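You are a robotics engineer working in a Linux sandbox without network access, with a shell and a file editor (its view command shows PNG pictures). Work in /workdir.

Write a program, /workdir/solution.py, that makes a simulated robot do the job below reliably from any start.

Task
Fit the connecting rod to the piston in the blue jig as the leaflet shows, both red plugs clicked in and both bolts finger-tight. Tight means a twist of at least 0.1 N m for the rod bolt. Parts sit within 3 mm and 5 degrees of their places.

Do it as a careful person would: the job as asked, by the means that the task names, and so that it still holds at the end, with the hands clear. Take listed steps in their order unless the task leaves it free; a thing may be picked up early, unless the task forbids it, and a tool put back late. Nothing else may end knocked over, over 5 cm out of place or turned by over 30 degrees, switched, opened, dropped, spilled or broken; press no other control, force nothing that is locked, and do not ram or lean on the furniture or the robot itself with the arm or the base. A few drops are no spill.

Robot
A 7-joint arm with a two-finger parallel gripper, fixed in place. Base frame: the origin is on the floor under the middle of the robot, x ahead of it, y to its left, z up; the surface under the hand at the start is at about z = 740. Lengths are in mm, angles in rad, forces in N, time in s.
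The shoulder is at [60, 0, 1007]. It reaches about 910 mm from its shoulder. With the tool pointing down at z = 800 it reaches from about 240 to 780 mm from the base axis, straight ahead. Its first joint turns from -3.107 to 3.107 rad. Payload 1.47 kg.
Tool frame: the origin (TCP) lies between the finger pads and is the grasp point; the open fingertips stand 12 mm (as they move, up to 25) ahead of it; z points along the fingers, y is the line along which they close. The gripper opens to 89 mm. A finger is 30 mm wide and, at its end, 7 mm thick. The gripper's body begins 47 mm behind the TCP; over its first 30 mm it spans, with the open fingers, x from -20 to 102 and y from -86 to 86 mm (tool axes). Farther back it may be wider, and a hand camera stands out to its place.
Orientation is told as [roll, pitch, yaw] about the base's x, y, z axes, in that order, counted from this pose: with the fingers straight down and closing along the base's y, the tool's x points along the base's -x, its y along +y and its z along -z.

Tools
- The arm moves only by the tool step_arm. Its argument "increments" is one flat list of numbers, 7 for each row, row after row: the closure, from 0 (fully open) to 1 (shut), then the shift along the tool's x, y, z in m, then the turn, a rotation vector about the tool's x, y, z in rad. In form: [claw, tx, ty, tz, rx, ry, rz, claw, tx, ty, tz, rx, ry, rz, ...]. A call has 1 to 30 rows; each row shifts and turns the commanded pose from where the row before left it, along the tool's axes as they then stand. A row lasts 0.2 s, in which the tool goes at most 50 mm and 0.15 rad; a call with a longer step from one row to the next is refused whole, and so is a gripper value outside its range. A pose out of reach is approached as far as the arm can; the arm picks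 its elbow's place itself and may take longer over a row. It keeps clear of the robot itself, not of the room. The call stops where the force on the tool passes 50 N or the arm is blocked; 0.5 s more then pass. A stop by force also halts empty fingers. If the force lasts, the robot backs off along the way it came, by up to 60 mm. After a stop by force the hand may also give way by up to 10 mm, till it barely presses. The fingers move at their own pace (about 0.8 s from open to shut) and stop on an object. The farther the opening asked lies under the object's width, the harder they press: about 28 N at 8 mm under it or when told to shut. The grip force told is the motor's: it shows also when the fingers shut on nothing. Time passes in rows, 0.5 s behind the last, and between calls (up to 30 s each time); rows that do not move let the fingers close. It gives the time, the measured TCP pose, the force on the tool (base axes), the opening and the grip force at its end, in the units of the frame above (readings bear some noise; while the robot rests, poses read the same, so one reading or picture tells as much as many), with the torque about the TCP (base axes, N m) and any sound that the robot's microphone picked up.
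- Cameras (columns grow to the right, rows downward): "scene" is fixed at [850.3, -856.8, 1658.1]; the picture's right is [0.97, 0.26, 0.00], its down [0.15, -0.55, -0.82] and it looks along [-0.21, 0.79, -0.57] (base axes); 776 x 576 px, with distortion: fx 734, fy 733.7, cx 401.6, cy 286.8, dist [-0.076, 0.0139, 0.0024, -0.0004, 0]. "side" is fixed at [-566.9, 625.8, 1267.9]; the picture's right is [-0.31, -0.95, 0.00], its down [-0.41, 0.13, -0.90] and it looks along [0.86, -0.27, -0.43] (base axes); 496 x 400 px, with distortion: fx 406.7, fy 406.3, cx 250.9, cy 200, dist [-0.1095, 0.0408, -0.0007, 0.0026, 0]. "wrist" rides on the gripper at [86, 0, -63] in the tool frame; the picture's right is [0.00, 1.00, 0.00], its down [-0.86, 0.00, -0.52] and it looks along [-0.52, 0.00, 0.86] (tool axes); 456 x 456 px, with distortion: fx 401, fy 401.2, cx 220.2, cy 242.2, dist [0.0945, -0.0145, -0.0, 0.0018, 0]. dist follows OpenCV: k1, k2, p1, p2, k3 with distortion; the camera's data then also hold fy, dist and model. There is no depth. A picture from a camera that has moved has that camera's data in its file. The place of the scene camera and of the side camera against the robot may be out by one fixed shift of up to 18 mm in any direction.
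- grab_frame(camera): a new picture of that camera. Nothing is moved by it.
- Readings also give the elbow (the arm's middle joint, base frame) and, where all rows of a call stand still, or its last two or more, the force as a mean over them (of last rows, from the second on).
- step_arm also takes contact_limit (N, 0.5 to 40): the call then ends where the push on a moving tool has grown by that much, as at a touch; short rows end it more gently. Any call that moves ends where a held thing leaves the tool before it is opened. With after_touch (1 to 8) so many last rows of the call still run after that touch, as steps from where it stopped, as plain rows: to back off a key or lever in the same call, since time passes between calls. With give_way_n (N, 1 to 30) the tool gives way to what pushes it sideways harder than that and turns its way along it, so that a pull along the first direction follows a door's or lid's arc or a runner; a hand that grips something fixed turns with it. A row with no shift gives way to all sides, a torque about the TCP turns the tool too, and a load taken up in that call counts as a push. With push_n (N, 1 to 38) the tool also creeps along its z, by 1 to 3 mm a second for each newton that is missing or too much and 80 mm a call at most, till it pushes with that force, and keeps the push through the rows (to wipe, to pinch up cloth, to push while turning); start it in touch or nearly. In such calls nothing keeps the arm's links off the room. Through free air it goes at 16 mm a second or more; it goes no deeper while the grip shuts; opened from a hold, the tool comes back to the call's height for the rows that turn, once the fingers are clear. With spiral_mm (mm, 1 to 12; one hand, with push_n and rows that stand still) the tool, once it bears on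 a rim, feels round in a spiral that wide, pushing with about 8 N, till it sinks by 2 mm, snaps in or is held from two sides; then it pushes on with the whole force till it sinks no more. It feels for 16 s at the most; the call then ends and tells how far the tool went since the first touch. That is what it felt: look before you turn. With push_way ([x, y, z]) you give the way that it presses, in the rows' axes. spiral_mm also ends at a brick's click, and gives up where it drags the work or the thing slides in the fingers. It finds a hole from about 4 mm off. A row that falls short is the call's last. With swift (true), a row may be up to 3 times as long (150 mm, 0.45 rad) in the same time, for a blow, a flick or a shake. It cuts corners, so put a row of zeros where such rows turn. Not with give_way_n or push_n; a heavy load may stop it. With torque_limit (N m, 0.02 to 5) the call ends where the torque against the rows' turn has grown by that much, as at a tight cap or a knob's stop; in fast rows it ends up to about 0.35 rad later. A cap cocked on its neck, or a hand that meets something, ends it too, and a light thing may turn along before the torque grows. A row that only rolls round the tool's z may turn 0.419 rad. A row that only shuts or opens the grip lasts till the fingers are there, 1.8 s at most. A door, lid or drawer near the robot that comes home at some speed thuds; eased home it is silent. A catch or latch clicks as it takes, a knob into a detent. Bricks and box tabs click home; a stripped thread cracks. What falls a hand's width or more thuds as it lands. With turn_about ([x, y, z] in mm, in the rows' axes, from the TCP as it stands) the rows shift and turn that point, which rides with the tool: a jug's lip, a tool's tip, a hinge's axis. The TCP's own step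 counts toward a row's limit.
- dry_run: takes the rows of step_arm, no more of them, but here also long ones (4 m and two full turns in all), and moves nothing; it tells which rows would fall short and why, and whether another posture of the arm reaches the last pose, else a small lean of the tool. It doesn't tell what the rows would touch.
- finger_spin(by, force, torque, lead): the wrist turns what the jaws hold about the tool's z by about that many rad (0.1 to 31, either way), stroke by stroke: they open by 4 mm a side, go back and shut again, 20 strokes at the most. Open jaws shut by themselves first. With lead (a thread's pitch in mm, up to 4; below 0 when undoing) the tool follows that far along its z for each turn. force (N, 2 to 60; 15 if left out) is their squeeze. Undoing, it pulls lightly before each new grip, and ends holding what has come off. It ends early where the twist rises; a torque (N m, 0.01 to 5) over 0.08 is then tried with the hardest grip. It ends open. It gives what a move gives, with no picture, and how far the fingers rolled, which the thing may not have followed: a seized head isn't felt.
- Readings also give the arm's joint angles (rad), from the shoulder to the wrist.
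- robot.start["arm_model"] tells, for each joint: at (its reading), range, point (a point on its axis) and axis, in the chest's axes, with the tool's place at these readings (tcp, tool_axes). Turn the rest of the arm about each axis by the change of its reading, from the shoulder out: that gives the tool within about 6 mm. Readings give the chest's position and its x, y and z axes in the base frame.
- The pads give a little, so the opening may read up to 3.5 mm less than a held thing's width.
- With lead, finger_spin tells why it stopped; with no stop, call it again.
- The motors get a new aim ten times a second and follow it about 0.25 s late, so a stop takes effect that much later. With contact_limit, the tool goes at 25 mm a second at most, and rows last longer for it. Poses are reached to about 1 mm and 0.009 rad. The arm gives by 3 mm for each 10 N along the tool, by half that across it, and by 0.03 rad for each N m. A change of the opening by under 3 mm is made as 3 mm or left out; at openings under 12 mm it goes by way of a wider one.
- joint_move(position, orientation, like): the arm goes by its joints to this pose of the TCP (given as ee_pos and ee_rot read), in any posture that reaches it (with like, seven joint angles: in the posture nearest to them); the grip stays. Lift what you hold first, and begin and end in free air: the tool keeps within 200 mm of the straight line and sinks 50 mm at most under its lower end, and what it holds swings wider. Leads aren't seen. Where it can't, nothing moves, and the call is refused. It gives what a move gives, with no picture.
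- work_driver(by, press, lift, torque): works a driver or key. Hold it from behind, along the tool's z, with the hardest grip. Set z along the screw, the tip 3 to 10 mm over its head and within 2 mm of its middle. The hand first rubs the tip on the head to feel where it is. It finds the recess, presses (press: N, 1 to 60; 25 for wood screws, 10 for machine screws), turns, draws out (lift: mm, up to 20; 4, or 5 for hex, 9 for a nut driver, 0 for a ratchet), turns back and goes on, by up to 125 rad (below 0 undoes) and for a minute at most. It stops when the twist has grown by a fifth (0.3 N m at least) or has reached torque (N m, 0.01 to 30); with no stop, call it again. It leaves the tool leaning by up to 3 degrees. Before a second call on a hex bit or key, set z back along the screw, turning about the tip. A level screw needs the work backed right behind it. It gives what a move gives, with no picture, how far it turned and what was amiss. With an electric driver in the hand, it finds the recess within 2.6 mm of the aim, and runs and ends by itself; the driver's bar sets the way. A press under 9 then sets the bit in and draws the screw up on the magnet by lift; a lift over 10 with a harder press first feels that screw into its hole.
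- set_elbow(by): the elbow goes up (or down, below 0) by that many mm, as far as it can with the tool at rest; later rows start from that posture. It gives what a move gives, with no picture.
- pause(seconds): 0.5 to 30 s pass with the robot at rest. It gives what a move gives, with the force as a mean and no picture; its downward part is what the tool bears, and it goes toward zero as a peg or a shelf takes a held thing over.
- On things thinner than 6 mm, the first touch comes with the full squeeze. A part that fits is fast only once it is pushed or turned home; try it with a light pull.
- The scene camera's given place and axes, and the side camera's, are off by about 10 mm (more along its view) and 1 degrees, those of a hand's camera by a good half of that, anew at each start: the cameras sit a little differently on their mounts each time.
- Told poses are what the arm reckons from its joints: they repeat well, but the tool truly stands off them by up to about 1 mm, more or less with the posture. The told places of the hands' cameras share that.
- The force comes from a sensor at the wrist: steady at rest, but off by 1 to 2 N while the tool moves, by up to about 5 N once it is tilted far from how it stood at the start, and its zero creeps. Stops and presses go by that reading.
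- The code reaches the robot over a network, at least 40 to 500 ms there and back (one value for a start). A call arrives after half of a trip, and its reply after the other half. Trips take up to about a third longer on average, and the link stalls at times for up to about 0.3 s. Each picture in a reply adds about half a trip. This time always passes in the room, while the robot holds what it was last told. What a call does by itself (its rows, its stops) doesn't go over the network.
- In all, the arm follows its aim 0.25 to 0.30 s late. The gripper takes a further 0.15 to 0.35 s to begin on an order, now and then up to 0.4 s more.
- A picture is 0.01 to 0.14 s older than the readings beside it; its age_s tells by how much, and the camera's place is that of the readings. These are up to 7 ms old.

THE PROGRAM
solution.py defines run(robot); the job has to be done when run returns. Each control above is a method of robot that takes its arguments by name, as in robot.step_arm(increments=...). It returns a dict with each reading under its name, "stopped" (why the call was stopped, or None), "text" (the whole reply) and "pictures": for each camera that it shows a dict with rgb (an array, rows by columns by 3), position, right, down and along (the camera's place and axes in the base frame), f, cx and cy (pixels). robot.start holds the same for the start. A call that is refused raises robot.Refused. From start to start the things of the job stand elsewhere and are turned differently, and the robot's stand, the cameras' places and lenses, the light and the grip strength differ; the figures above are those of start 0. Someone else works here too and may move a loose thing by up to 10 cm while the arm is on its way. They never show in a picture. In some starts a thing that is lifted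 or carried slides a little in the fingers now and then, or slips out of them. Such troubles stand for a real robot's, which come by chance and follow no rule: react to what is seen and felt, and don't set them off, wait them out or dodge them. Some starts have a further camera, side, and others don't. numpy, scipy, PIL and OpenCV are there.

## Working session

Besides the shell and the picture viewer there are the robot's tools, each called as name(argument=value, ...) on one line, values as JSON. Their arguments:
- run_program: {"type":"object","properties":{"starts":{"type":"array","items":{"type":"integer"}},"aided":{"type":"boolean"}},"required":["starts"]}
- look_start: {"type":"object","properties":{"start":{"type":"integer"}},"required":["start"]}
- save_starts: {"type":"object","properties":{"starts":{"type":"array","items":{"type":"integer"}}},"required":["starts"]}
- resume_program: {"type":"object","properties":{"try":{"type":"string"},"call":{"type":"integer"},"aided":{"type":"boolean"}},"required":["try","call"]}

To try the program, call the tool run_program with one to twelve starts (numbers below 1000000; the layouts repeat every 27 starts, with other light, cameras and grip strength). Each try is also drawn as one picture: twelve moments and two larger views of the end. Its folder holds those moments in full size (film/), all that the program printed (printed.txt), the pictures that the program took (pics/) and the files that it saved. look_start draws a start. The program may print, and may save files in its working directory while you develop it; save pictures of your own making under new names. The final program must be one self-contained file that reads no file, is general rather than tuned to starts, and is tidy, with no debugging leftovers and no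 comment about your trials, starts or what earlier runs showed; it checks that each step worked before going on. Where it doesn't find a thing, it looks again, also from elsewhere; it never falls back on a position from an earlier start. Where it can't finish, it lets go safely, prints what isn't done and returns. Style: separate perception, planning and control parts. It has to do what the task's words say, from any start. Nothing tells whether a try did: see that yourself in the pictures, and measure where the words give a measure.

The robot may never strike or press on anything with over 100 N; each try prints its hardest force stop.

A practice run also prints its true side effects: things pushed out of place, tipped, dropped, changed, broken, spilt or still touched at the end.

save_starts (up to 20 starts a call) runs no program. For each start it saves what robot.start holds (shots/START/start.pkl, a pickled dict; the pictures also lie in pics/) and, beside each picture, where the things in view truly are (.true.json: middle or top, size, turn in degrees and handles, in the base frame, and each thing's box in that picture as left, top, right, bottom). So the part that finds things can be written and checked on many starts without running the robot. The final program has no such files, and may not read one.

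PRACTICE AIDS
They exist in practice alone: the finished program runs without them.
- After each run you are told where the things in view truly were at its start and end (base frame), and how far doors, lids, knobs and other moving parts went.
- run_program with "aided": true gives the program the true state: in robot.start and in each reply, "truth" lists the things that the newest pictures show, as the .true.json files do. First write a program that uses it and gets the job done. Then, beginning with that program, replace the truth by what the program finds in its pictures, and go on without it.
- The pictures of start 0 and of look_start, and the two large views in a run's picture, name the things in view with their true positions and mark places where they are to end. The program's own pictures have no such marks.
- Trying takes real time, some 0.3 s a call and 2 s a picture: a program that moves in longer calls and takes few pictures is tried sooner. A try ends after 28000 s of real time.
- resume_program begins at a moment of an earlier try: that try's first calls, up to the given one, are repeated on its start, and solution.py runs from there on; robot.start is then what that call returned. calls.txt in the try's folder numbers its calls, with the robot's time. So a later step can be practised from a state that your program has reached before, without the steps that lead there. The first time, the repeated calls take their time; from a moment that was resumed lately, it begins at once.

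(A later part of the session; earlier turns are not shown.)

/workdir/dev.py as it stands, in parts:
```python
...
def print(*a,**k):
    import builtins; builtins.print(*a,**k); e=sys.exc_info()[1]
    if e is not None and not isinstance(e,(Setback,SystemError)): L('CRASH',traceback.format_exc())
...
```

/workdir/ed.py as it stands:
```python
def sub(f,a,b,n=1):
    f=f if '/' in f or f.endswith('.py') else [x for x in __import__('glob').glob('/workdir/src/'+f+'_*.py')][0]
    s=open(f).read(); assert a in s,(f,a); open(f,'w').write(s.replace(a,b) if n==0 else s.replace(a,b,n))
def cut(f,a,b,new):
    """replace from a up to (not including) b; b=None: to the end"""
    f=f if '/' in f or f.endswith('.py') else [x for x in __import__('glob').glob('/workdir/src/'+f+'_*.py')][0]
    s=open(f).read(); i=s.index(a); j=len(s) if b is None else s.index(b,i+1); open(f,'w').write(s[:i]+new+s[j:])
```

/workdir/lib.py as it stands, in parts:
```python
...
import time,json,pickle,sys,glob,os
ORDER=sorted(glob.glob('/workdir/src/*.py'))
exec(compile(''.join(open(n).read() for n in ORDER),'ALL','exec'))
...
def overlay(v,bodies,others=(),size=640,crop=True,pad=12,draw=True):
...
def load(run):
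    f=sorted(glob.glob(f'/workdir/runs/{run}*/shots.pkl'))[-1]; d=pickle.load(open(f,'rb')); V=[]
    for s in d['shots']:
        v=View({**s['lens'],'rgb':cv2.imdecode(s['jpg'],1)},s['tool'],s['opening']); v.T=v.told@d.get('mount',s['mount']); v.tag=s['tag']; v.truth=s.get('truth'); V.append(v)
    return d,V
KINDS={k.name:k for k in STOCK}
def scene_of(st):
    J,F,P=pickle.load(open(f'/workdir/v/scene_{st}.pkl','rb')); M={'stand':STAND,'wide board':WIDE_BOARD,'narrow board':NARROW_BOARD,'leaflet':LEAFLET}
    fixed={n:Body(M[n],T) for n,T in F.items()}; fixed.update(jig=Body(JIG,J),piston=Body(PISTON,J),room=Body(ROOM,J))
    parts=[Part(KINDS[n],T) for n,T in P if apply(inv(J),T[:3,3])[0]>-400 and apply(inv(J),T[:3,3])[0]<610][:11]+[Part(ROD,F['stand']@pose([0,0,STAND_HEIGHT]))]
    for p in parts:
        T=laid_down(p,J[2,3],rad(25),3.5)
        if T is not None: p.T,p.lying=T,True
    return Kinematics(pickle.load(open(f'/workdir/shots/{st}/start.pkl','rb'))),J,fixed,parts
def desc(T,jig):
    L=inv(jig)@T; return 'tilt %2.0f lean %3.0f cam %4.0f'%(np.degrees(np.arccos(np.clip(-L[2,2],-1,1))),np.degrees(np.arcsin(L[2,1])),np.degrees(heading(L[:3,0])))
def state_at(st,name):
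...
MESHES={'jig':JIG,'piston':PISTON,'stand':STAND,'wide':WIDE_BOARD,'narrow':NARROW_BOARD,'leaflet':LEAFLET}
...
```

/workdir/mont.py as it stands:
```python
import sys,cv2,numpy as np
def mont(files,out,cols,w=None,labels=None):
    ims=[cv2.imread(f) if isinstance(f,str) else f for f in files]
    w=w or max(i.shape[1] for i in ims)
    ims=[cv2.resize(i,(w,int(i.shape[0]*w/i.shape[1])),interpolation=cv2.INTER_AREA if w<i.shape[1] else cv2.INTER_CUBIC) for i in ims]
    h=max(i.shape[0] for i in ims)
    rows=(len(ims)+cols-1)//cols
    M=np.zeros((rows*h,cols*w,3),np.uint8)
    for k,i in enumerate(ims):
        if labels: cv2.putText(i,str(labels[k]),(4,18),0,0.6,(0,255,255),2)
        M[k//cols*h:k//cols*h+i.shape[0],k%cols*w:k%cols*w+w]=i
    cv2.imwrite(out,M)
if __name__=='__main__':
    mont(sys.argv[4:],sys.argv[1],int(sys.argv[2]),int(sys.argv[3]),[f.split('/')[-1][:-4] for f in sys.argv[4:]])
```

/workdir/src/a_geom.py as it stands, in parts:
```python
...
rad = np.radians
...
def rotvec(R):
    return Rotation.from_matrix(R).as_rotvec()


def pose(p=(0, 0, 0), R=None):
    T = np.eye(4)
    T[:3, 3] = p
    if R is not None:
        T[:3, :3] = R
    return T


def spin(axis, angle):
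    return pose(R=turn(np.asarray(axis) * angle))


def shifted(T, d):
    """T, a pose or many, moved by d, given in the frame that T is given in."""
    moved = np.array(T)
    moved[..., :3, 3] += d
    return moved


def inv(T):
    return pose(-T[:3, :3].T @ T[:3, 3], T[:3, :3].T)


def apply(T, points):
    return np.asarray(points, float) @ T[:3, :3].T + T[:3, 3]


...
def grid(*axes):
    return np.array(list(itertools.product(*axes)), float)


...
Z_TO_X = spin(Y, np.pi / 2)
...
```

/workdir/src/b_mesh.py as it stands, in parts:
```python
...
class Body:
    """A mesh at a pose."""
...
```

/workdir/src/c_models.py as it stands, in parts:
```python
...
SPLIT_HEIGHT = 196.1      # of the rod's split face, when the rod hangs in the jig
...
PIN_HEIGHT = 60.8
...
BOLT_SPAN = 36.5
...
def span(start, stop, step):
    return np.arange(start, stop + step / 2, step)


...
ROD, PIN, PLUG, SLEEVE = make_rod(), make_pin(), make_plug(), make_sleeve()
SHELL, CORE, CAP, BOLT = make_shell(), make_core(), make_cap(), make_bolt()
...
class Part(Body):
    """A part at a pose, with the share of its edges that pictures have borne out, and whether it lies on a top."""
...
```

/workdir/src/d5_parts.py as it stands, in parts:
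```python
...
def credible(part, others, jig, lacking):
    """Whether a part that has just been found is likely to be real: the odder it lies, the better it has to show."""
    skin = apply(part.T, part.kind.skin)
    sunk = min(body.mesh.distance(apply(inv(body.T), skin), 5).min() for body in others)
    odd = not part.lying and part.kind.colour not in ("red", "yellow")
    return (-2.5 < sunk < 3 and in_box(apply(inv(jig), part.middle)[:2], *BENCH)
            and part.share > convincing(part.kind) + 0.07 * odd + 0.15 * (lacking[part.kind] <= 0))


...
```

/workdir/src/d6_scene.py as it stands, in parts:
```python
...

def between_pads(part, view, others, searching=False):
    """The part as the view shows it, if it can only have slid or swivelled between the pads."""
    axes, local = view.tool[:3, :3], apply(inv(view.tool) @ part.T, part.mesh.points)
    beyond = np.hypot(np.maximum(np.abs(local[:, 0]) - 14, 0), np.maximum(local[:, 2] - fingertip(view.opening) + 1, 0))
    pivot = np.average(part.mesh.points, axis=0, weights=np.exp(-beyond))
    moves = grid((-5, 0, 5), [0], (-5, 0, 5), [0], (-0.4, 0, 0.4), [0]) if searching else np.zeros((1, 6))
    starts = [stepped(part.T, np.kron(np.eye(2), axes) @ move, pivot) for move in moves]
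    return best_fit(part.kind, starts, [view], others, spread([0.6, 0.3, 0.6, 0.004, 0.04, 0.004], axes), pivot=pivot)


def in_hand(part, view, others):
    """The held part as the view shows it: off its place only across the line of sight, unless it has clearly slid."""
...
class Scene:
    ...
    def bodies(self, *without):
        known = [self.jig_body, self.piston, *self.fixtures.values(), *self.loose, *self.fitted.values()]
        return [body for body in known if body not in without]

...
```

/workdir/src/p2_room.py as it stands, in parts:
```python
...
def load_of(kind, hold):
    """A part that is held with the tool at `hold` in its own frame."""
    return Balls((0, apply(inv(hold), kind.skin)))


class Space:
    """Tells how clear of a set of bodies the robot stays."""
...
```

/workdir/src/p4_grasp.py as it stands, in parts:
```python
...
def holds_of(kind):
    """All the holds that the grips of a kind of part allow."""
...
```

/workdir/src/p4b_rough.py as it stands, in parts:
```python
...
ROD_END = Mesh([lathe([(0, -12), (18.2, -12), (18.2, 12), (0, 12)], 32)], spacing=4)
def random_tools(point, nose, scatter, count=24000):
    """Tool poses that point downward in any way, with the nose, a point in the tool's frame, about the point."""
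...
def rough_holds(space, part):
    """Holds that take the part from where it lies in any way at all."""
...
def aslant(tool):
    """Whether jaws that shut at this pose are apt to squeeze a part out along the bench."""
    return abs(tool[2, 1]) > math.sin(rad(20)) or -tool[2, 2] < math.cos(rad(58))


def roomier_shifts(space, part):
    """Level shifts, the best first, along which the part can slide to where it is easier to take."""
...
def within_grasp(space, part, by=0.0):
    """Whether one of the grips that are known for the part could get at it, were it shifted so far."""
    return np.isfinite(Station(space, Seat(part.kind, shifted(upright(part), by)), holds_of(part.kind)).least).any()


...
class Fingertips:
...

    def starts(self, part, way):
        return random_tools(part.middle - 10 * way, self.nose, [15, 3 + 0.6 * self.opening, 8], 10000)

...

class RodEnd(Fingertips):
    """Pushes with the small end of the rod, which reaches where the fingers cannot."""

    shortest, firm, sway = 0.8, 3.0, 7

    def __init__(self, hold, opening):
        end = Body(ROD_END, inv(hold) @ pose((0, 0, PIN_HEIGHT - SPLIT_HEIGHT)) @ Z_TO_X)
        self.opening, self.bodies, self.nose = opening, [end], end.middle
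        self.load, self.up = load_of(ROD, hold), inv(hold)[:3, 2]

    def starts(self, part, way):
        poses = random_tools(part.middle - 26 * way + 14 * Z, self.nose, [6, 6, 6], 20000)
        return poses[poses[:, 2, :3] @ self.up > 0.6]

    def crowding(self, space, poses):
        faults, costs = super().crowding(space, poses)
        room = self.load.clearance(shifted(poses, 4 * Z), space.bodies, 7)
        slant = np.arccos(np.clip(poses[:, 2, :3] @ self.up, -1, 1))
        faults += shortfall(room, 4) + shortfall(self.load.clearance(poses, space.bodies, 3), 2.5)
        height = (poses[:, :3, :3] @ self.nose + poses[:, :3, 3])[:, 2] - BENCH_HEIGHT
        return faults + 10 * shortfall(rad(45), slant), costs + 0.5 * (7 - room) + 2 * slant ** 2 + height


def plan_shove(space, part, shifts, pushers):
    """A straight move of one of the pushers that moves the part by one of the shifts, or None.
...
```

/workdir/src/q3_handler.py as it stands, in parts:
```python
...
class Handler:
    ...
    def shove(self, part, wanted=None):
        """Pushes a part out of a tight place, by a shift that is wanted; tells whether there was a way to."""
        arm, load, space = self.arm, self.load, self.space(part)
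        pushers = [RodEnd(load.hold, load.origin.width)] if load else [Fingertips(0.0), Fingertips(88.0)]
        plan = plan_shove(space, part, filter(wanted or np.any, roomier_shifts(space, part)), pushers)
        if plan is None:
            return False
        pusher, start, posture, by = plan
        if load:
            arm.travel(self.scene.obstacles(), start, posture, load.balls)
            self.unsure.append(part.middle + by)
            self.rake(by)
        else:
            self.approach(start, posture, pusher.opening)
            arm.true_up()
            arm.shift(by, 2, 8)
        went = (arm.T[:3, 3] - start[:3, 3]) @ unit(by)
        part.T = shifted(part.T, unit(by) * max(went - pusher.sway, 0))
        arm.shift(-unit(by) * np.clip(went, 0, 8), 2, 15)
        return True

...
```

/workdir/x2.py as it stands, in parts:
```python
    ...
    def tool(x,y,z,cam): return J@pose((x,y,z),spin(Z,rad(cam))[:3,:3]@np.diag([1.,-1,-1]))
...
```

```bash
cd /workdir; export OMP_NUM_THREADS=1 OPENBLAS_NUM_THREADS=1; cat > t65.py <<'E'
from lib import *
d,V=load('061_start117'); s=d['shots'][57]; v=V[57]; J=d['jig']
others=[Body(MESHES.get(n) or KINDS[n].mesh,T) for n,T in s['bodies']]
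part=Part(ROD,v.tool@inv(s['load'][1]))
tr=[t for t in s['truth'] if t['name']=='connecting rod'][0]; print(tr)
def show(n,p): print(n,'%.2f'%p.share,p.length,(inv(J)@p.T)[:3,3],np.degrees(rotvec((inv(J)@p.T)[:3,:3])),'err',(tr['centre']-p.middle)@J[:3,:3])
a=between_pads(part,v,others); show('slid',a)
b=between_pads(part,v,others,True); show('wide',b)
c=in_hand(part,v,others); show('in hand',c)
ims=[overlay(v,[a],others,456,False),overlay(v,[b],others,456,False)]
best=[]
for dz in (0,4,8,12):
  for r in (-20,-14,-7,0,7,14,20):
    T=part.T@pose((0,0,-26-dz))@spin(X,rad(r))@pose((0,0,26))
    p=between_pads(Part(ROD,T),v,others); best.append(p)
best.sort(key=lambda p:-p.share)
for p in best[:8]: show('grid',p)
ims.append(overlay(v,[best[0]],others,456,False))
cv2.imwrite('v/a.png',np.hstack(ims))
E
python t65.py
```

```text
{'name': 'connecting rod', 'centre': [328.0, 555.0, 1004.0], 'size': [24.0, 91.0, 154.0], 'yaw': -45.0, 'tilt': 14, 'foot_top_z': [918.0, 1090.0]}
slid 0.15 229.07796028840022 [ -0.57   0.7  352.  ] [-2.17  0.26 -0.12] err [  1.08  -9.57 -11.15]
wide 0.53 153.86610827229214 [ -0.87   8.69 343.46] [-23.89   0.07  -0.06] err [ 1.13 10.61 -9.12]
in hand 0.53 153.86610827229214 [ -0.87   8.69 343.46] [-23.89   0.07  -0.06] err [ 1.13 10.61 -9.12]
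grid 0.76 178.18559744817475 [ -0.76   7.11 338.42] [-14.01  -0.35   0.15] err [ 0.43 -0.31  0.2 ]
grid 0.76 178.24613496635186 [ -0.75   7.13 338.45] [-14.01  -0.34   0.16] err [ 0.43 -0.34  0.17]
grid 0.76 178.33777365824474 [ -0.75   7.17 338.5 ] [-14.01  -0.3    0.15] err [ 0.48 -0.36  0.12]
grid 0.52 153.08031812318066 [ -0.81   8.57 343.46] [-23.69   0.24   0.05] err [ 1.27 10.49 -9.02]
grid 0.32 197.0817035525594 [ -0.16   6.2  340.6 ] [-7.17  0.03 -0.18] err [ 0.37 -8.4  -0.29]
grid 0.31 150.52512223857627 [ -0.78   4.5  341.95] [-18.01   0.13   0.05] err [ 1.1   7.45 -4.8 ]
grid 0.29 150.72947286556192 [ -0.77   5.63 343.62] [-19.05   0.07   0.05] err [ 1.01  7.64 -6.92]
grid 0.26 230.25381049674996 [ -0.06  -0.59 339.61] [ 0.41  0.58 -0.45] err [  0.99 -11.74   1.29]
```

View /workdir/v/a.png

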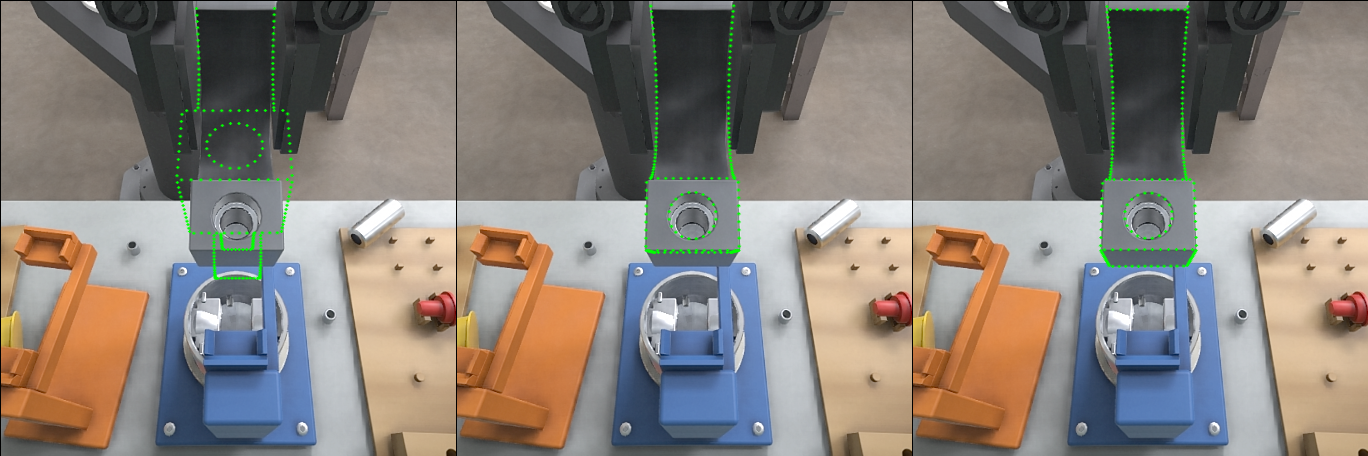

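```bash
cd /workdir; cp -r src old/src_061; cat src/p2_room.py | head -150; cat src/p6_look.py
```

```text
class Balls:
    """A cluster of balls that stands for a piece of the robot, or for what it carries."""

    def __init__(self, *sets):
        self.centres = np.concatenate([centres for _, centres in sets])
        self.radii = np.concatenate([np.full(len(centres), float(radius)) for radius, centres in sets])
        self.middle = (self.centres.min(0) + self.centres.max(0)) / 2
        self.bound = np.max(np.linalg.norm(self.centres - self.middle, axis=1) + self.radii)

    def clearance(self, poses, bodies, cap):
        """Least distance, up to cap, of the cluster from the bodies at each of the poses."""
        least = np.full(len(poses), float(cap))
        middles = poses[:, :3, :3] @ self.middle + poses[:, :3, 3]
        for body in bodies:
            reach = self.bound + cap
            near = np.flatnonzero(body.mesh.distance(apply(inv(body.T), middles), reach + 1) < reach)
            for index in np.array_split(near, 1 + len(near) // 2000) if len(near) else ():
                local = inv(body.T) @ poses[index]
                points = self.centres @ local[:, :3, :3].transpose(0, 2, 1) + local[:, None, :3, 3]
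                found = body.mesh.distance(points, self.radii.max() + cap) - self.radii
                least[index] = np.minimum(least[index], found.min(1))
        return least


def both_sides(points):
    return np.concatenate([points, points * [1, -1, 1]])


@functools.lru_cache(None)
def blades(opening):
    """The thin ends of the fingers, which have to go close to things."""
    half, tip = opening / 2, fingertip(opening)
    points = grid(span(-15.4, 15.4, 3.85), (half, half + 3.7, half + 7.4), tip - span(0, 16, 4))
    skin = (np.abs(points[:, 0]) > 15) | (np.abs(points[:, 1] - half - 3.7) > 1) | (points[:, 2] > tip - 1)
    return Balls((0, both_sides(points[skin])),
                 (6, both_sides(grid((-10.5, -3.5, 3.5, 10.5), [half + 6.5], tip - span(22, 43, 7)))))


@functools.lru_cache(None)
def bulk(opening):
    """The rest of the hand: knuckles, body, camera and wrist."""
    half, tip = opening / 2, fingertip(opening)
    link = math.asin((half - 9) / 55) + rad(24.4)
    knuckle = np.array([0, 29.5 + 55.5 * math.sin(link), -93 + 55.5 * math.cos(link)])
    links = np.concatenate([np.linspace(end, knuckle, 5) for end in ([0, 35, -91], [0, half + 22, tip - 61])])
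    return [Balls((10, both_sides(links)), (10, both_sides(grid((-6, 6), [half + 11], [tip - 50])))),
            Balls((13, grid((-9, 9), span(-38, 38, 19), [-59])), (28, grid([0], (-24, 0, 24), [-90])),
                  (37, grid([0], (-12, 12), [-125])), (14, grid([-43], (-6, 6), (-90, -108))),
                  (8, grid([12], span(-36, 36, 12), [-39])), (12, grid([17], span(-32, 32, 16), (-59, -78)))),
            Balls((19, grid([90], (-3, 3), [-82])), (12, np.linspace([45, 0, -121], [75, 0, -98], 3))),
            Balls((44, grid([0], [0], span(-215, -165, 25))), (55, grid([0], [0], [-245])))]


def load_of(kind, hold):
    """A part that is held with the tool at `hold` in its own frame."""
    return Balls((0, apply(inv(hold), kind.skin)))


class Space:
    """Tells how clear of a set of bodies the robot stays."""

    def __init__(self, kinematics, bodies):
        self.kinematics = kinematics
        self.bodies = [*bodies, Body(PEDESTAL, np.eye(4))]

    def of_bulk(self, poses, opening, cap):
        least = np.full(len(poses), float(cap))
        for balls in bulk(opening):
            index = np.flatnonzero(least > 0)
            found = balls.clearance(poses[index], [*self.bodies, Body(TRUNK, np.eye(4))], cap)
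            least[index] = np.minimum(least[index], found)
        return least

    def of_blades(self, poses, opening, cap):
        return blades(opening).clearance(poses, self.bodies, cap)

    def of_arm(self, q, cap):
        _, joints, _ = self.kinematics.forward(q)
        elbow, wrist, neck = joints[:, 3], joints[:, 5], joints[:, 6]
        shares = np.linspace(0, 1, 6)[:, None, None]
        centres = np.concatenate([elbow + shares * (wrist - elbow), [(wrist + neck) / 2]])
        radii = np.array([105, 95, 85, 75, 70, 70, 65])[:, None]
        found = [body.mesh.distance(apply(inv(body.T), centres), 105 + cap) - radii for body in self.bodies]
        found.append(TRUNK.distance(centres[3:], 105 + cap) - 40)
        return np.minimum(np.concatenate(found).min(0), cap)

    def margins(self, q, opening, load=None, poses=None, cap=15):
        """Least clearance of the whole robot and its load in each of the postures."""
        poses = self.kinematics.forward(q)[0] if poses is None else poses
        found = [self.of_bulk(poses, opening, cap + 2) - 2, self.of_blades(poses, opening, cap), self.of_arm(q, cap)]
        if load is not None:
            found.append(load.clearance(poses, self.bodies, cap))
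        return np.min(found, axis=0)

    def postures(self, goals):
        """The easiest free posture for each tool pose, and its cost, which is infinite without one."""
        best, costs = np.zeros((len(goals), 7)), np.full(len(goals), np.inf)
        index = np.flatnonzero(self.kinematics.in_reach(goals))
        for swing, bend in ((0, 1.4), (0, -0.7), (0.7, 1.0), (-0.7, 1.0)):
            if not len(index):
                break
            q, reached = self.kinematics.solve(goals[index], swing, bend)
            room = self.of_arm(q, 25)
            cost = np.where(reached & (room > 3), self.kinematics.strain(q) + 0.003 * (25 - room) ** 2, np.inf)
            better = cost < costs[index]
            best[index[better]], costs[index[better]] = q[better], cost[better]
            index = index[(costs[index] > 0.5) & (q[:, 3] > 0.9)]
        return best, costs

    def line(self, q, start, end, opening, load=None, least=0.5):
        """The posture at the end of a straight move from posture q, or None if it is not free."""
        count = 2 + int(np.dot(gap(start, end), (1, 150)) / 6)
        poses = np.array([between(start, end, s) for s in np.linspace(0, 1, count)])
        path, reached = self.kinematics.refine(poses, np.tile(q, (count, 1)))
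        if not reached.all() or not self.kinematics.within_limits(path[1:]).all():
            return None
        if np.abs(np.diff(path, axis=0)).max() > 0.15:
            return None
        margins = self.margins(path, opening, load, poses, cap=5)
        return path[-1] if margins.min() > min(least, margins[0] - 0.3, max(margins[-1] - 0.3, 0.5)) else None


def viewpoints(space, camera, targets, distances, slants):
    """Tool poses in free air from which the wrist camera looks at a target, their postures and costs."""
    in_hand, opening, poses = inv(camera.tool) @ camera.T, round(camera.opening, 0), []
    for distance, bearing, slant, roll in grid(distances, span(0, 315, 45), slants, (0, 90, 180, 270)):
        along = math.sin(rad(slant)) * level(rad(bearing)) - math.cos(rad(slant)) * Z
        if slant or not roll:
            T = pose(-distance * along, frame_from(along, level(rad(bearing + roll)))) @ inv(in_hand)
            poses += [shifted(T, target) for target in targets]
    poses = np.array(poses)
    poses = poses[(poses[:, 2, 2] < -0.3) & space.kinematics.in_reach(poses)]
    poses = poses[(space.of_bulk(poses, 88.0, 16) > 15) & (space.of_blades(poses, 88.0, 16) > 15)]
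    q, costs = space.postures(poses)
    good = np.flatnonzero(np.isfinite(costs))
    good = good[space.margins(q[good], opening, None, poses[good]) > Router.AIR]
    return poses[good], q[good], costs[good]


def plan_looks(space, camera, posture, options, points, screens, near, want, most):
    """Poses and postures, out of the options, whose pictures show each point from `want` sides.

    Screens are the bodies that may hide a point; a picture counts fully up to the range `near`.
    """
    poses, q, costs = options
    if not len(poses):
        return []
    views = [camera.moved(T) for T in poses]
    ways = np.array([view.position for view in views])[:, None] - points
    worth = np.array([view.sees(points, screens) for view in views]) * np.minimum(near / np.linalg.norm(ways, axis=2), 1)
    ways, lack, chosen = unit(ways), np.full(len(points), float(want)), []
    costs = costs + 0.25 * np.abs(q - posture) @ Router.EFFORT
    while len(chosen) < most:
        gains = np.minimum(worth, lack) @ lack
        best = int(np.argmax(gains / (6 + costs)))
        if gains[best] < 0.2:
            break
        chosen.append(best)
        lack = np.maximum(lack - worth[best], 0)
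        apart = np.linalg.norm(ways - ways[best], axis=2)
        worth = worth * np.where(worth[best] > 0, np.minimum(apart / 0.6, 1), 1)
    tour = []
    while chosen:
        nearest = min(chosen, key=lambda i: np.abs(q[i] - posture) @ Router.EFFORT)
        chosen.remove(nearest)
        posture = q[nearest]
        tour.append((poses[nearest], posture))
    return tour
```

```bash
cd /workdir; grep -n "lower shell\|plan\|ROUGH\|picked\|!!!\|review" runs/057_start26/log.txt | cut -c1-200 | sed -n '20,60p'; ls runs/057_start26 | grep state
```

```text
104:== lower shell 0.5 [c397 p86] clock 889 real 1513 cpu 531
106:  plan None 0s
107:  ROUGH ('[ 36.8 109.   40.8] tilt 29 lean -1 cam 151', 'w 28.0 op 32', 'STAGE [380.  -67.   26.4]') 27s
111:  plan None 0s
112:  ROUGH ('[ 37.5 112.6  37.2] tilt 25 lean 23 cam -84', 'w 36.0 op 40', 'STAGE [380.  -67.   26.4]') 29s
116:  plan None 0s
117:  ROUGH None 26s
123:    review 6 new: shell [ 12.  126.6  26.4] lying 0.49 doubts [[-180.0, -7.0], [189.0, 74.0], [-36.0, 89.0]] lacking [] 9s [c495 p100]
125:  plan None 0s
126:  ROUGH None 24s
129:  plan None 0s
130:  ROUGH None 24s
135:    review 6 new: shell [  4.7 128.9  26.4] lying 0.50 doubts [[-60.0, -73.0]] lacking [] 7s [c562 p112]
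137:  plan None 0s
138:  ROUGH None 25s
140:  !!! no good hold on the shell was found [c576 p114]
141:== lower shell 1.0 [c576 p114] clock 1465 real 2334 cpu 1035
145:    review 6 new: shell [  5.8 123.9  26.4] lying 0.50 doubts [[183.0, 74.0], [42.0, 89.0]] lacking [] 8s [c609 p122]
147:  plan None 0s
148:  ROUGH None 25s
151:  plan None 0s
152:  ROUGH None 27s
157:    review 6 new: shell [ -0.8 120.7  26.4] lying 0.52 doubts [[192.0, 74.0], [-183.0, -7.0], [126.0, 74.0]] lacking [] 11s [c679 p134]
159:  plan None 0s
160:  ROUGH None 26s
164:  plan None 0s
165:  ROUGH None 29s
169:  plan None 0s
170:  ROUGH None 26s
173:  plan None 0s
174:  ROUGH ('[ 34.  105.6  35. ] tilt 30 lean -15 cam 6', 'w 28.0 op 32', 'STAGE [380.  -67.   26.4]') 29s
177:  !!! the jaws did not close on the shell as they should [c761 p144]
178:== lower shell 1.5 [c761 p144] clock 2025 real 3032 cpu 1441
180:  plan None 0s
181:  ROUGH ('[ 47.  104.7  27.5] tilt 5 lean 5 cam -105', 'w 84.0 op 88', 'STAGE [ -80.  -127.    26.4]') 33s
184:  picked op 2.1 refit 33.1 mm 0.0 deg [c790 p148]
185:  !!! the shell slipped out [c797 p148]
189:  !!! the arm was stopped on its way (the held thing left the tool) [c807 p150]
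192:  review 5 new: bolt [-262.1 -162.9    8.5] lying 0.50 doubts [[-186.0, -4.0], [-201.0, -10.0], [66.0, -76.0], [-243.0, -142.0], [-60.0, -76.0], [-75.0, 38.0], [-75.0, 20.0], [24.0, -88.0], [-72.0
193:  review 3 new:  doubts [[-186.0, -4.0], [-201.0, 2.0], [-198.0, -16.0], [-81.0, -64.0], [-114.0, -76.0], [-117.0, -49.0]] lacking ['shell'] 9s [c828 p156]
194:  review 3 new:  doubts [[-198.0, -4.0], [-180.0, -4.0], [-249.0, -151.0], [-255.0, -136.0], [-114.0, -49.0], [-216.0, -1.0], [-114.0, -31.0], [-210.0, -52.0], [-114.0, -70.0], [-258.0, -118.0], [
state_1109.pkl
state_187.pkl
state_220.pkl
state_257.pkl
state_290.pkl
state_322.pkl
state_352.pkl
state_397.pkl
state_576.pkl
state_761.pkl
state_867.pkl
state_99.pkl
state_991.pkl
```

```bash
cd /workdir; export OMP_NUM_THREADS=1 OPENBLAS_NUM_THREADS=1; python - <<'E'
from ed import *
sub('d5',"moves = grid((-5, 0, 5), [0], (-5, 0, 5), [0], (-0.4, 0, 0.4), [0]) if searching else np.zeros((1, 6))",
 "moves = grid((-5, 0, 5), [0], span(-4, 11, 5), [0], span(-0.45, 0.45, 0.15), [0]) if searching else np.zeros((1, 6))")
sub('d5','''    odd = not part.lying and part.kind.colour not in ("red", "yellow")
    return (-2.5 < sunk < 3 and in_box''','''    odd = not part.lying and part.kind.colour not in ("red", "yellow")
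    known = any(body.mesh is part.mesh and np.linalg.norm(body.middle - part.middle) < 5 for body in others)
    return (-2.5 < sunk < 3 and not known and in_box''')
cut('/workdir/src/p4b_rough.py','class RodEnd(Fingertips):','    def starts(self, part, way):\n        poses = random_tools(part.middle - 26','''class Rake(Fingertips):
    """Pushes with the small end of the rod, or the farther foot of the cap, which reach where the fingers cannot."""

    shortest, firm, sway = 0.8, 3.0, 7

    def __init__(self, kind, hold, opening):
        if kind is ROD:
            self.bodies = [Body(ROD_END, inv(hold) @ pose((0, 0, PIN_HEIGHT - SPLIT_HEIGHT)) @ Z_TO_X)]
            self.nose = self.bodies[0].middle
        else:
            self.bodies = [Body(kind.mesh, inv(hold))]
            self.nose = max(apply(inv(hold), grid([0], (-BOLT_SPAN, BOLT_SPAN), [18])), key=lambda foot: foot[2])
        self.opening, self.load, self.up = opening, load_of(kind, hold), inv(hold)[:3, 2]

''')
sub('q3','RodEnd(load.hold, load.origin.width)','Rake(load.kind, load.hold, load.origin.width)')
E
grep -n "class Rake" -A30 src/p4b_rough.py; cat t61.py | head -40; ls v/scene_* | wc -l
cat > t66.py <<'E'
from lib import *
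H=holds_of(CAP)
for f in np.unique(H.family//20):
    m=np.flatnonzero(H.family//20==f); T=H.T[m]; i=m[np.argmin(H.cost[m])]
    far=[Rake(CAP,t,24).nose for t in T]
    j=m[np.argmax([np.linalg.norm(p-[0,0,25]) for p in far])]
    print(f,H.T[i][:3,2],'cam',H.T[i][:3,0],len(m),'best %.2f'%H.cost[i],Rake(CAP,H.T[i],24).nose,'far %.2f'%H.cost[j],Rake(CAP,H.T[j],24).nose)
for st in range(27):
    K,J,fixed,parts=scene_of(st); print(st,apply(inv(J),K.shoulder).round(),end='; ')
E
python t66.py
```

```text
# t61.py L,x,y .. : map of where a part would be within grasp (green) / not (magenta); small = path blocked
__name__='x'; exec(open('/workdir/t24.py').read())
ims=[]
for a in sys.argv[1:]:
    st,x,y=map(int,a.split(',')); K,J,fixed,parts=scene_of(st); seats=assembly(J); built=[Part(x.kind,x.T) for x in seats.values() if x.kind is not BOLT]
    part=min(parts,key=lambda p:np.linalg.norm(apply(inv(J),p.middle)[:2]-(x,y))); others=[p for p in parts if p is not part and p.kind is not ROD]
    later=Space(K,[*fixed.values(),*built]); space=Space(K,[*fixed.values(),*others])
    im=draw(J,space,part,half=230,size=460)[:460].copy(); im=cv2.resize(im,None,fx=1.5,fy=1.5); c=apply(inv(J),part.middle); skin=load_of(part.kind,np.eye(4))
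    for dx,yy in grid(span(-200,200,25),span(50,150,20)):
        by=np.array([dx,yy-c[1],0])@J[:3,:3].T
        if skin.clearance(shifted(part.T,by+2*Z)[None],later.bodies,1)[0]>-.5:
            cv2.circle(im,(int(1.5*(dx+230)),int(1.5*(230-yy))),4,(0,200,0) if within_grasp(later,part,by) else (255,0,255),-1)
    ims.append(im[60:480])
cv2.imwrite('v/a.png',np.vstack([np.hstack(ims[i:i+2]) for i in range(0,len(ims),2)]))
27Traceback (most recent call last):
  File "<stdin>", line 2, in <module>
  File "/workdir/ed.py", line 3, in sub
    s=open(f).read(); assert a in s,(f,a); open(f,'w').write(s.replace(a,b) if n==0 else s.replace(a,b,n))
                             ^^^^^^
AssertionError: ('/workdir/src/d5_parts.py', 'moves = grid((-5, 0, 5), [0], (-5, 0, 5), [0], (-0.4, 0, 0.4), [0]) if searching else np.zeros((1, 6))')
Traceback (most recent call last):
  File "/workdir/t66.py", line 5, in <module>
    far=[Rake(CAP,t,24).nose for t in T]
         ^^^^
NameError: name 'Rake' is not defined
```

```bash
cd /workdir; export OMP_NUM_THREADS=1 OPENBLAS_NUM_THREADS=1; ls src; grep -ln "def between_pads" src/*; cat ed.py; python - <<'E'
from ed import *
import glob
f=[n for n in glob.glob('/workdir/src/*.py') if 'def between_pads' in open(n).read()][0]
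sub(f,"moves = grid((-5, 0, 5), [0], (-5, 0, 5), [0], (-0.4, 0, 0.4), [0]) if searching else np.zeros((1, 6))",
 "moves = grid((-5, 0, 5), [0], span(-4, 11, 5), [0], span(-0.45, 0.45, 0.15), [0]) if searching else np.zeros((1, 6))")
sub('d5','''    odd = not part.lying and part.kind.colour not in ("red", "yellow")
    return (-2.5 < sunk < 3 and in_box''','''    odd = not part.lying and part.kind.colour not in ("red", "yellow")
    known = any(body.mesh is part.mesh and np.linalg.norm(body.middle - part.middle) < 5 for body in others)
    return (-2.5 < sunk < 3 and not known and in_box''')
cut('/workdir/src/p4b_rough.py','class RodEnd(Fingertips):','    def starts(self, part, way):\n        poses = random_tools(part.middle - 26','''class Rake(Fingertips):
    """Pushes with the small end of the rod, or the farther foot of the cap, which reach where the fingers cannot."""

    shortest, firm, sway = 0.8, 3.0, 7

    def __init__(self, kind, hold, opening):
        if kind is ROD:
            self.bodies = [Body(ROD_END, inv(hold) @ pose((0, 0, PIN_HEIGHT - SPLIT_HEIGHT)) @ Z_TO_X)]
            self.nose = self.bodies[0].middle
        else:
            self.bodies = [Body(kind.mesh, inv(hold))]
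            self.nose = max(apply(inv(hold), grid([0], (-BOLT_SPAN, BOLT_SPAN), [18])), key=lambda foot: foot[2])
        self.opening, self.load, self.up = opening, load_of(kind, hold), inv(hold)[:3, 2]

''')
sub('q3','RodEnd(load.hold, load.origin.width)','Rake(load.kind, load.hold, load.origin.width)')
E
grep -n "class Rake" -A30 src/p4b_rough.py; python t66.py; python t65.py | head -4
```

```text
a_geom.py
b_mesh.py
c_models.py
d1_view.py
d2_fit.py
d3_jig.py
d4_fixtures.py
d5_parts.py
d6_scene.py
p1_kin.py
p2_room.py
p3_route.py
p4_grasp.py
p4b_rough.py
p4c_transfer.py
p5_seats.py
p6_look.py
q1_arm.py
q2_lookout.py
q3_handler.py
q4_job.py
src/d6_scene.py
def sub(f,a,b,n=1):
    f=f if '/' in f or f.endswith('.py') else [x for x in __import__('glob').glob('/workdir/src/'+f+'_*.py')][0]
    s=open(f).read(); assert a in s,(f,a); open(f,'w').write(s.replace(a,b) if n==0 else s.replace(a,b,n))
def cut(f,a,b,new):
    """replace from a up to (not including) b; b=None: to the end"""
    f=f if '/' in f or f.endswith('.py') else [x for x in __import__('glob').glob('/workdir/src/'+f+'_*.py')][0]
    s=open(f).read(); i=s.index(a); j=len(s) if b is None else s.index(b,i+1); open(f,'w').write(s[:i]+new+s[j:])
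171:class Rake(Fingertips):
172-    """Pushes with the small end of the rod, or the farther foot of the cap, which reach where the fingers cannot."""
173-
174-    shortest, firm, sway = 0.8, 3.0, 7
175-
176-    def __init__(self, kind, hold, opening):
177-        if kind is ROD:
178-            self.bodies = [Body(ROD_END, inv(hold) @ pose((0, 0, PIN_HEIGHT - SPLIT_HEIGHT)) @ Z_TO_X)]
179-            self.nose = self.bodies[0].middle
180-        else:
181-            self.bodies = [Body(kind.mesh, inv(hold))]
182-            self.nose = max(apply(inv(hold), grid([0], (-BOLT_SPAN, BOLT_SPAN), [18])), key=lambda foot: foot[2])
183-        self.opening, self.load, self.up = opening, load_of(kind, hold), inv(hold)[:3, 2]
184-
185-    def starts(self, part, way):
186-        poses = random_tools(part.middle - 26 * way + 14 * Z, self.nose, [6, 6, 6], 20000)
187-        return poses[poses[:, 2, :3] @ self.up > 0.6]
188-
189-    def crowding(self, space, poses):
190-        faults, costs = super().crowding(space, poses)
191-        room = self.load.clearance(shifted(poses, 4 * Z), space.bodies, 7)
192-        slant = np.arccos(np.clip(poses[:, 2, :3] @ self.up, -1, 1))
193-        faults += shortfall(room, 4) + shortfall(self.load.clearance(poses, space.bodies, 3), 2.5)
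194-        height = (poses[:, :3, :3] @ self.nose + poses[:, :3, 3])[:, 2] - BENCH_HEIGHT
195-        return faults + 10 * shortfall(rad(45), slant), costs + 0.5 * (7 - room) + 2 * slant ** 2 + height
196-
197-
198-def plan_shove(space, part, shifts, pushers):
199-    """A straight move of one of the pushers that moves the part by one of the shifts, or None.
200-
201-    It is given as the pusher, the tool's pose and posture at the start, and the shift.
0 [ 0.   -0.77 -0.64] cam [ 0.    0.64 -0.77] 61 best 0.06 [-20.27   0.    51.59] far 0.17 [-26.27   0.    60.59]
1 [ 0.   -0.77 -0.64] cam [ 0.   -0.64  0.77] 61 best 0.06 [20.27  0.   51.59] far 0.17 [26.27  0.   60.59]
2 [ 0.   -0.64 -0.77] cam [ 0.    0.77 -0.64] 60 best 0.05 [-23.25   0.    48.57] far 0.17 [-32.25   0.    57.57]
3 [ 0.   -0.64 -0.77] cam [ 0.   -0.77  0.64] 60 best 0.05 [23.25  0.   48.57] far 0.17 [32.25  0.   57.57]
4 [ 0.   -0.5  -0.87] cam [ 0.    0.87 -0.5 ] 60 best 0.04 [-28.61   0.    44.56] far 0.16 [-37.61   0.    53.56]
5 [ 0.   -0.5  -0.87] cam [ 0.   -0.87  0.5 ] 60 best 0.04 [28.61  0.   44.56] far 0.16 [37.61  0.   53.56]
6 [ 0.   -0.34 -0.94] cam [ 0.    0.94 -0.34] 59 best 0.01 [-30.19   0.    39.68] far 0.15 [-42.19   0.    48.68]
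7 [ 0.   -0.34 -0.94] cam [ 0.   -0.94  0.34] 59 best 0.01 [30.19  0.   39.68] far 0.15 [42.19  0.   48.68]
8 [ 0.   -0.17 -0.98] cam [ 0.    0.98 -0.17] 58 best 0.00 [-33.86   0.    34.07] far 1.58 [-45.86   0.    43.07]
9 [ 0.   -0.17 -0.98] cam [ 0.   -0.98  0.17] 58 best 0.00 [33.86  0.   34.07] far 1.58 [45.86  0.   43.07]
10 [ 0.  0. -1.] cam [-0.  1.  0.] 54 best 0.00 [-36.5    0.    33.92] far 1.41 [-48.5    0.    35.42]
11 [ 0.  0. -1.] cam [ 0. -1.  0.] 54 best 0.00 [36.5   0.   33.92] far 1.41 [48.5   0.   35.42]
12 [ 0.    0.17 -0.98] cam [-0.    0.98  0.17] 58 best 0.00 [33.86  0.   34.07] far 1.58 [45.86  0.   43.07]
13 [ 0.    0.17 -0.98] cam [ 0.   -0.98 -0.17] 58 best 0.00 [-33.86   0.    34.07] far 1.58 [-45.86   0.    43.07]
14 [ 0.    0.34 -0.94] cam [-0.    0.94  0.34] 59 best 0.01 [30.19  0.   39.68] far 0.15 [42.19  0.   48.68]
15 [ 0.    0.34 -0.94] cam [ 0.   -0.94 -0.34] 59 best 0.01 [-30.19   0.    39.68] far 0.15 [-42.19   0.    48.68]
16 [ 0.    0.5  -0.87] cam [-0.    0.87  0.5 ] 60 best 0.04 [28.61  0.   44.56] far 0.16 [37.61  0.   53.56]
17 [ 0.    0.5  -0.87] cam [ 0.   -0.87 -0.5 ] 60 best 0.04 [-28.61   0.    44.56] far 0.16 [-37.61   0.    53.56]
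18 [ 0.    0.64 -0.77] cam [-0.    0.77  0.64] 60 best 0.05 [23.25  0.   48.57] far 0.17 [32.25  0.   57.57]
19 [ 0.    0.64 -0.77] cam [ 0.   -0.77 -0.64] 60 best 0.05 [-23.25   0.    48.57] far 0.17 [-32.25   0.    57.57]
20 [ 0.    0.77 -0.64] cam [-0.    0.64  0.77] 61 best 0.06 [20.27  0.   51.59] far 0.17 [26.27  0.   60.59]
21 [ 0.    0.77 -0.64] cam [ 0.   -0.64 -0.77] 61 best 0.06 [-20.27   0.    51.59] far 0.17 [-26.27   0.    60.59]
0 [-147. -543.  267.]; 1 [ -90. -576.  267.]; 2 [ -90. -526.  266.]; 3 [ 168. -443.  266.]; 4 [ -40. -425.  267.]; 5 [ 160. -576.  266.]; 6 [ -91. -576.  268.]; 7 [ 359. -376.  265.]; 8 [  10. -576.  267.]; 9 [ 202. -594.  266.]; 10 [ 271. -339.  266.]; 11 [-148. -443.  268.]; 12 [ -48. -494.  267.]; 13 [  52. -543.  266.]; 14 [ -48. -543.  266.]; 15 [ -91. -425.  267.]; 16 [ 260. -477.  268.]; 17 [-241. -476.  267.]; 18 [ 252. -544.  267.]; 19 [-290. -426.  267.]; 20 [ 203. -494.  267.]; 21 [ -82. -443.  266.]; 22 [ -47. -444.  268.]; 23 [ -32. -544.  266.]; 24 [-247. -444.  266.]; 25 [ 203. -493.  267.]; 26 [ 202. -494.  267.]; {'name': 'connecting rod', 'centre': [328.0, 555.0, 1004.0], 'size': [24.0, 91.0, 154.0], 'yaw': -45.0, 'tilt': 14, 'foot_top_z': [918.0, 1090.0]}
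slid 0.15 229.07796028840022 [ -0.57   0.7  352.  ] [-2.17  0.26 -0.12] err [  1.08  -9.57 -11.15]
wide 0.76 178.23698300250828 [ -0.77   7.13 338.45] [-14.    -0.43   0.15] err [ 0.33 -0.34  0.18]
in hand 0.76 178.23698300250828 [ -0.77   7.13 338.45] [-14.    -0.43   0.15] err [ 0.33 -0.34  0.18]
```

```bash
cd /workdir; export OMP_NUM_THREADS=1 OPENBLAS_NUM_THREADS=1; cat > t67.py <<'E'
from lib import *
H=holds_of(CAP)
def far_hold(f):
    m=np.flatnonzero((H.family//20==f)&(H.cost<.3)); return H.T[m[np.argmax([np.linalg.norm(Rake(CAP,t,24).nose-[0,0,25]) for t in H.T[m]])]]
R={f:Rake(CAP,far_hold(f),24.) for f in (2,3,6,7)}
for a in sys.argv[1:]:
    st,kn,x,y=a.split(','); st=int(st); x=float(x); y=float(y); kind=KINDS[kn]
    jig,space,_,seat=state_at(st,'front sleeve')
    bodies=[b for b in space.bodies[:-1] if getattr(b,'kind',None) is not CAP and not (getattr(b,'kind',None) and apply(inv(jig),b.middle)[1]>80 and abs(apply(inv(jig),b.middle)[0]-x)<120)]
    space=Space(space.kinematics,bodies)
    T=kind.rests[0 if kind is SLEEVE else -1]; T=shifted(jig@T,apply(jig,[x,y,0])-apply(jig,apply(T,kind.mesh.middle)*[1,1,0])); part=Part(kind,T,.5,True)
    t=time.time(); h=rough_holds(space,part); print(a,'rough',len(h),'upright',len(h) and sum(not aslant(t) for t in part.T@h.T),'%.0fs'%(time.time()-t),flush=True)
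    S=roomier_shifts(space,part); F=[by for by in S if within_grasp(space,part,by) and within_grasp(space,part,.8*by)]
    print('  shifts',[(by@jig[:3,:2]).round().tolist() for by in S[:4]],'freeing',[(by@jig[:3,:2]).round().tolist() for by in F[:5]],'%.0fs'%(time.time()-t),flush=True)
    for f,r in R.items():
        t=time.time(); p=plan_shove(space,part,F or S,[r])
        print('  hold',f,p and (apply(inv(jig),p[1][:3,3]).round(),desc(p[1],jig),(p[3]@jig[:3,:2]).round()),'%.0fs'%(time.time()-t),flush=True)
E
(timeout 570 python t67.py 26,sleeve,12,125 > v/o1.txt 2>&1 &  timeout 570 python t67.py 0,sleeve,12,125 > v/o2.txt 2>&1; wait); cat v/o1.txt v/o2.txt
```

```text
26,sleeve,12,125 rough 0 upright 0 20s
  shifts [[-90.0, 0.0], [-53.0, -14.0], [-87.0, -23.0], [87.0, -23.0]] freeing [[-90.0, 0.0], [-53.0, -14.0], [-87.0, -23.0], [87.0, -23.0], [-55.0, 0.0]] 132s
  hold 2 (array([-24., 115.,  50.]), 'tilt 44 lean  30 cam  153', array([-91.,   0.])) 46s
  hold 3 None 159s
  hold 6 None 165s
0,sleeve,12,125 rough 0 upright 0 19s
  shifts [[-90.0, -0.0], [-125.0, -0.0], [-53.0, -14.0], [53.0, -14.0]] freeing [[-90.0, -0.0], [-125.0, -0.0], [-53.0, -14.0], [53.0, -14.0], [-87.0, -23.0]] 132s
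  hold 2 (array([-25., 113.,  50.]), 'tilt 43 lean  26 cam  158', array([-91.,  -0.])) 46s
  hold 3 (array([ 40., 108.,  54.]), 'tilt 31 lean   0 cam  157', array([ 60., -16.])) 155s
  hold 6 (array([ 92., 119.,  52.]), 'tilt 34 lean -29 cam   21', array([-54., -15.])) 107s
```

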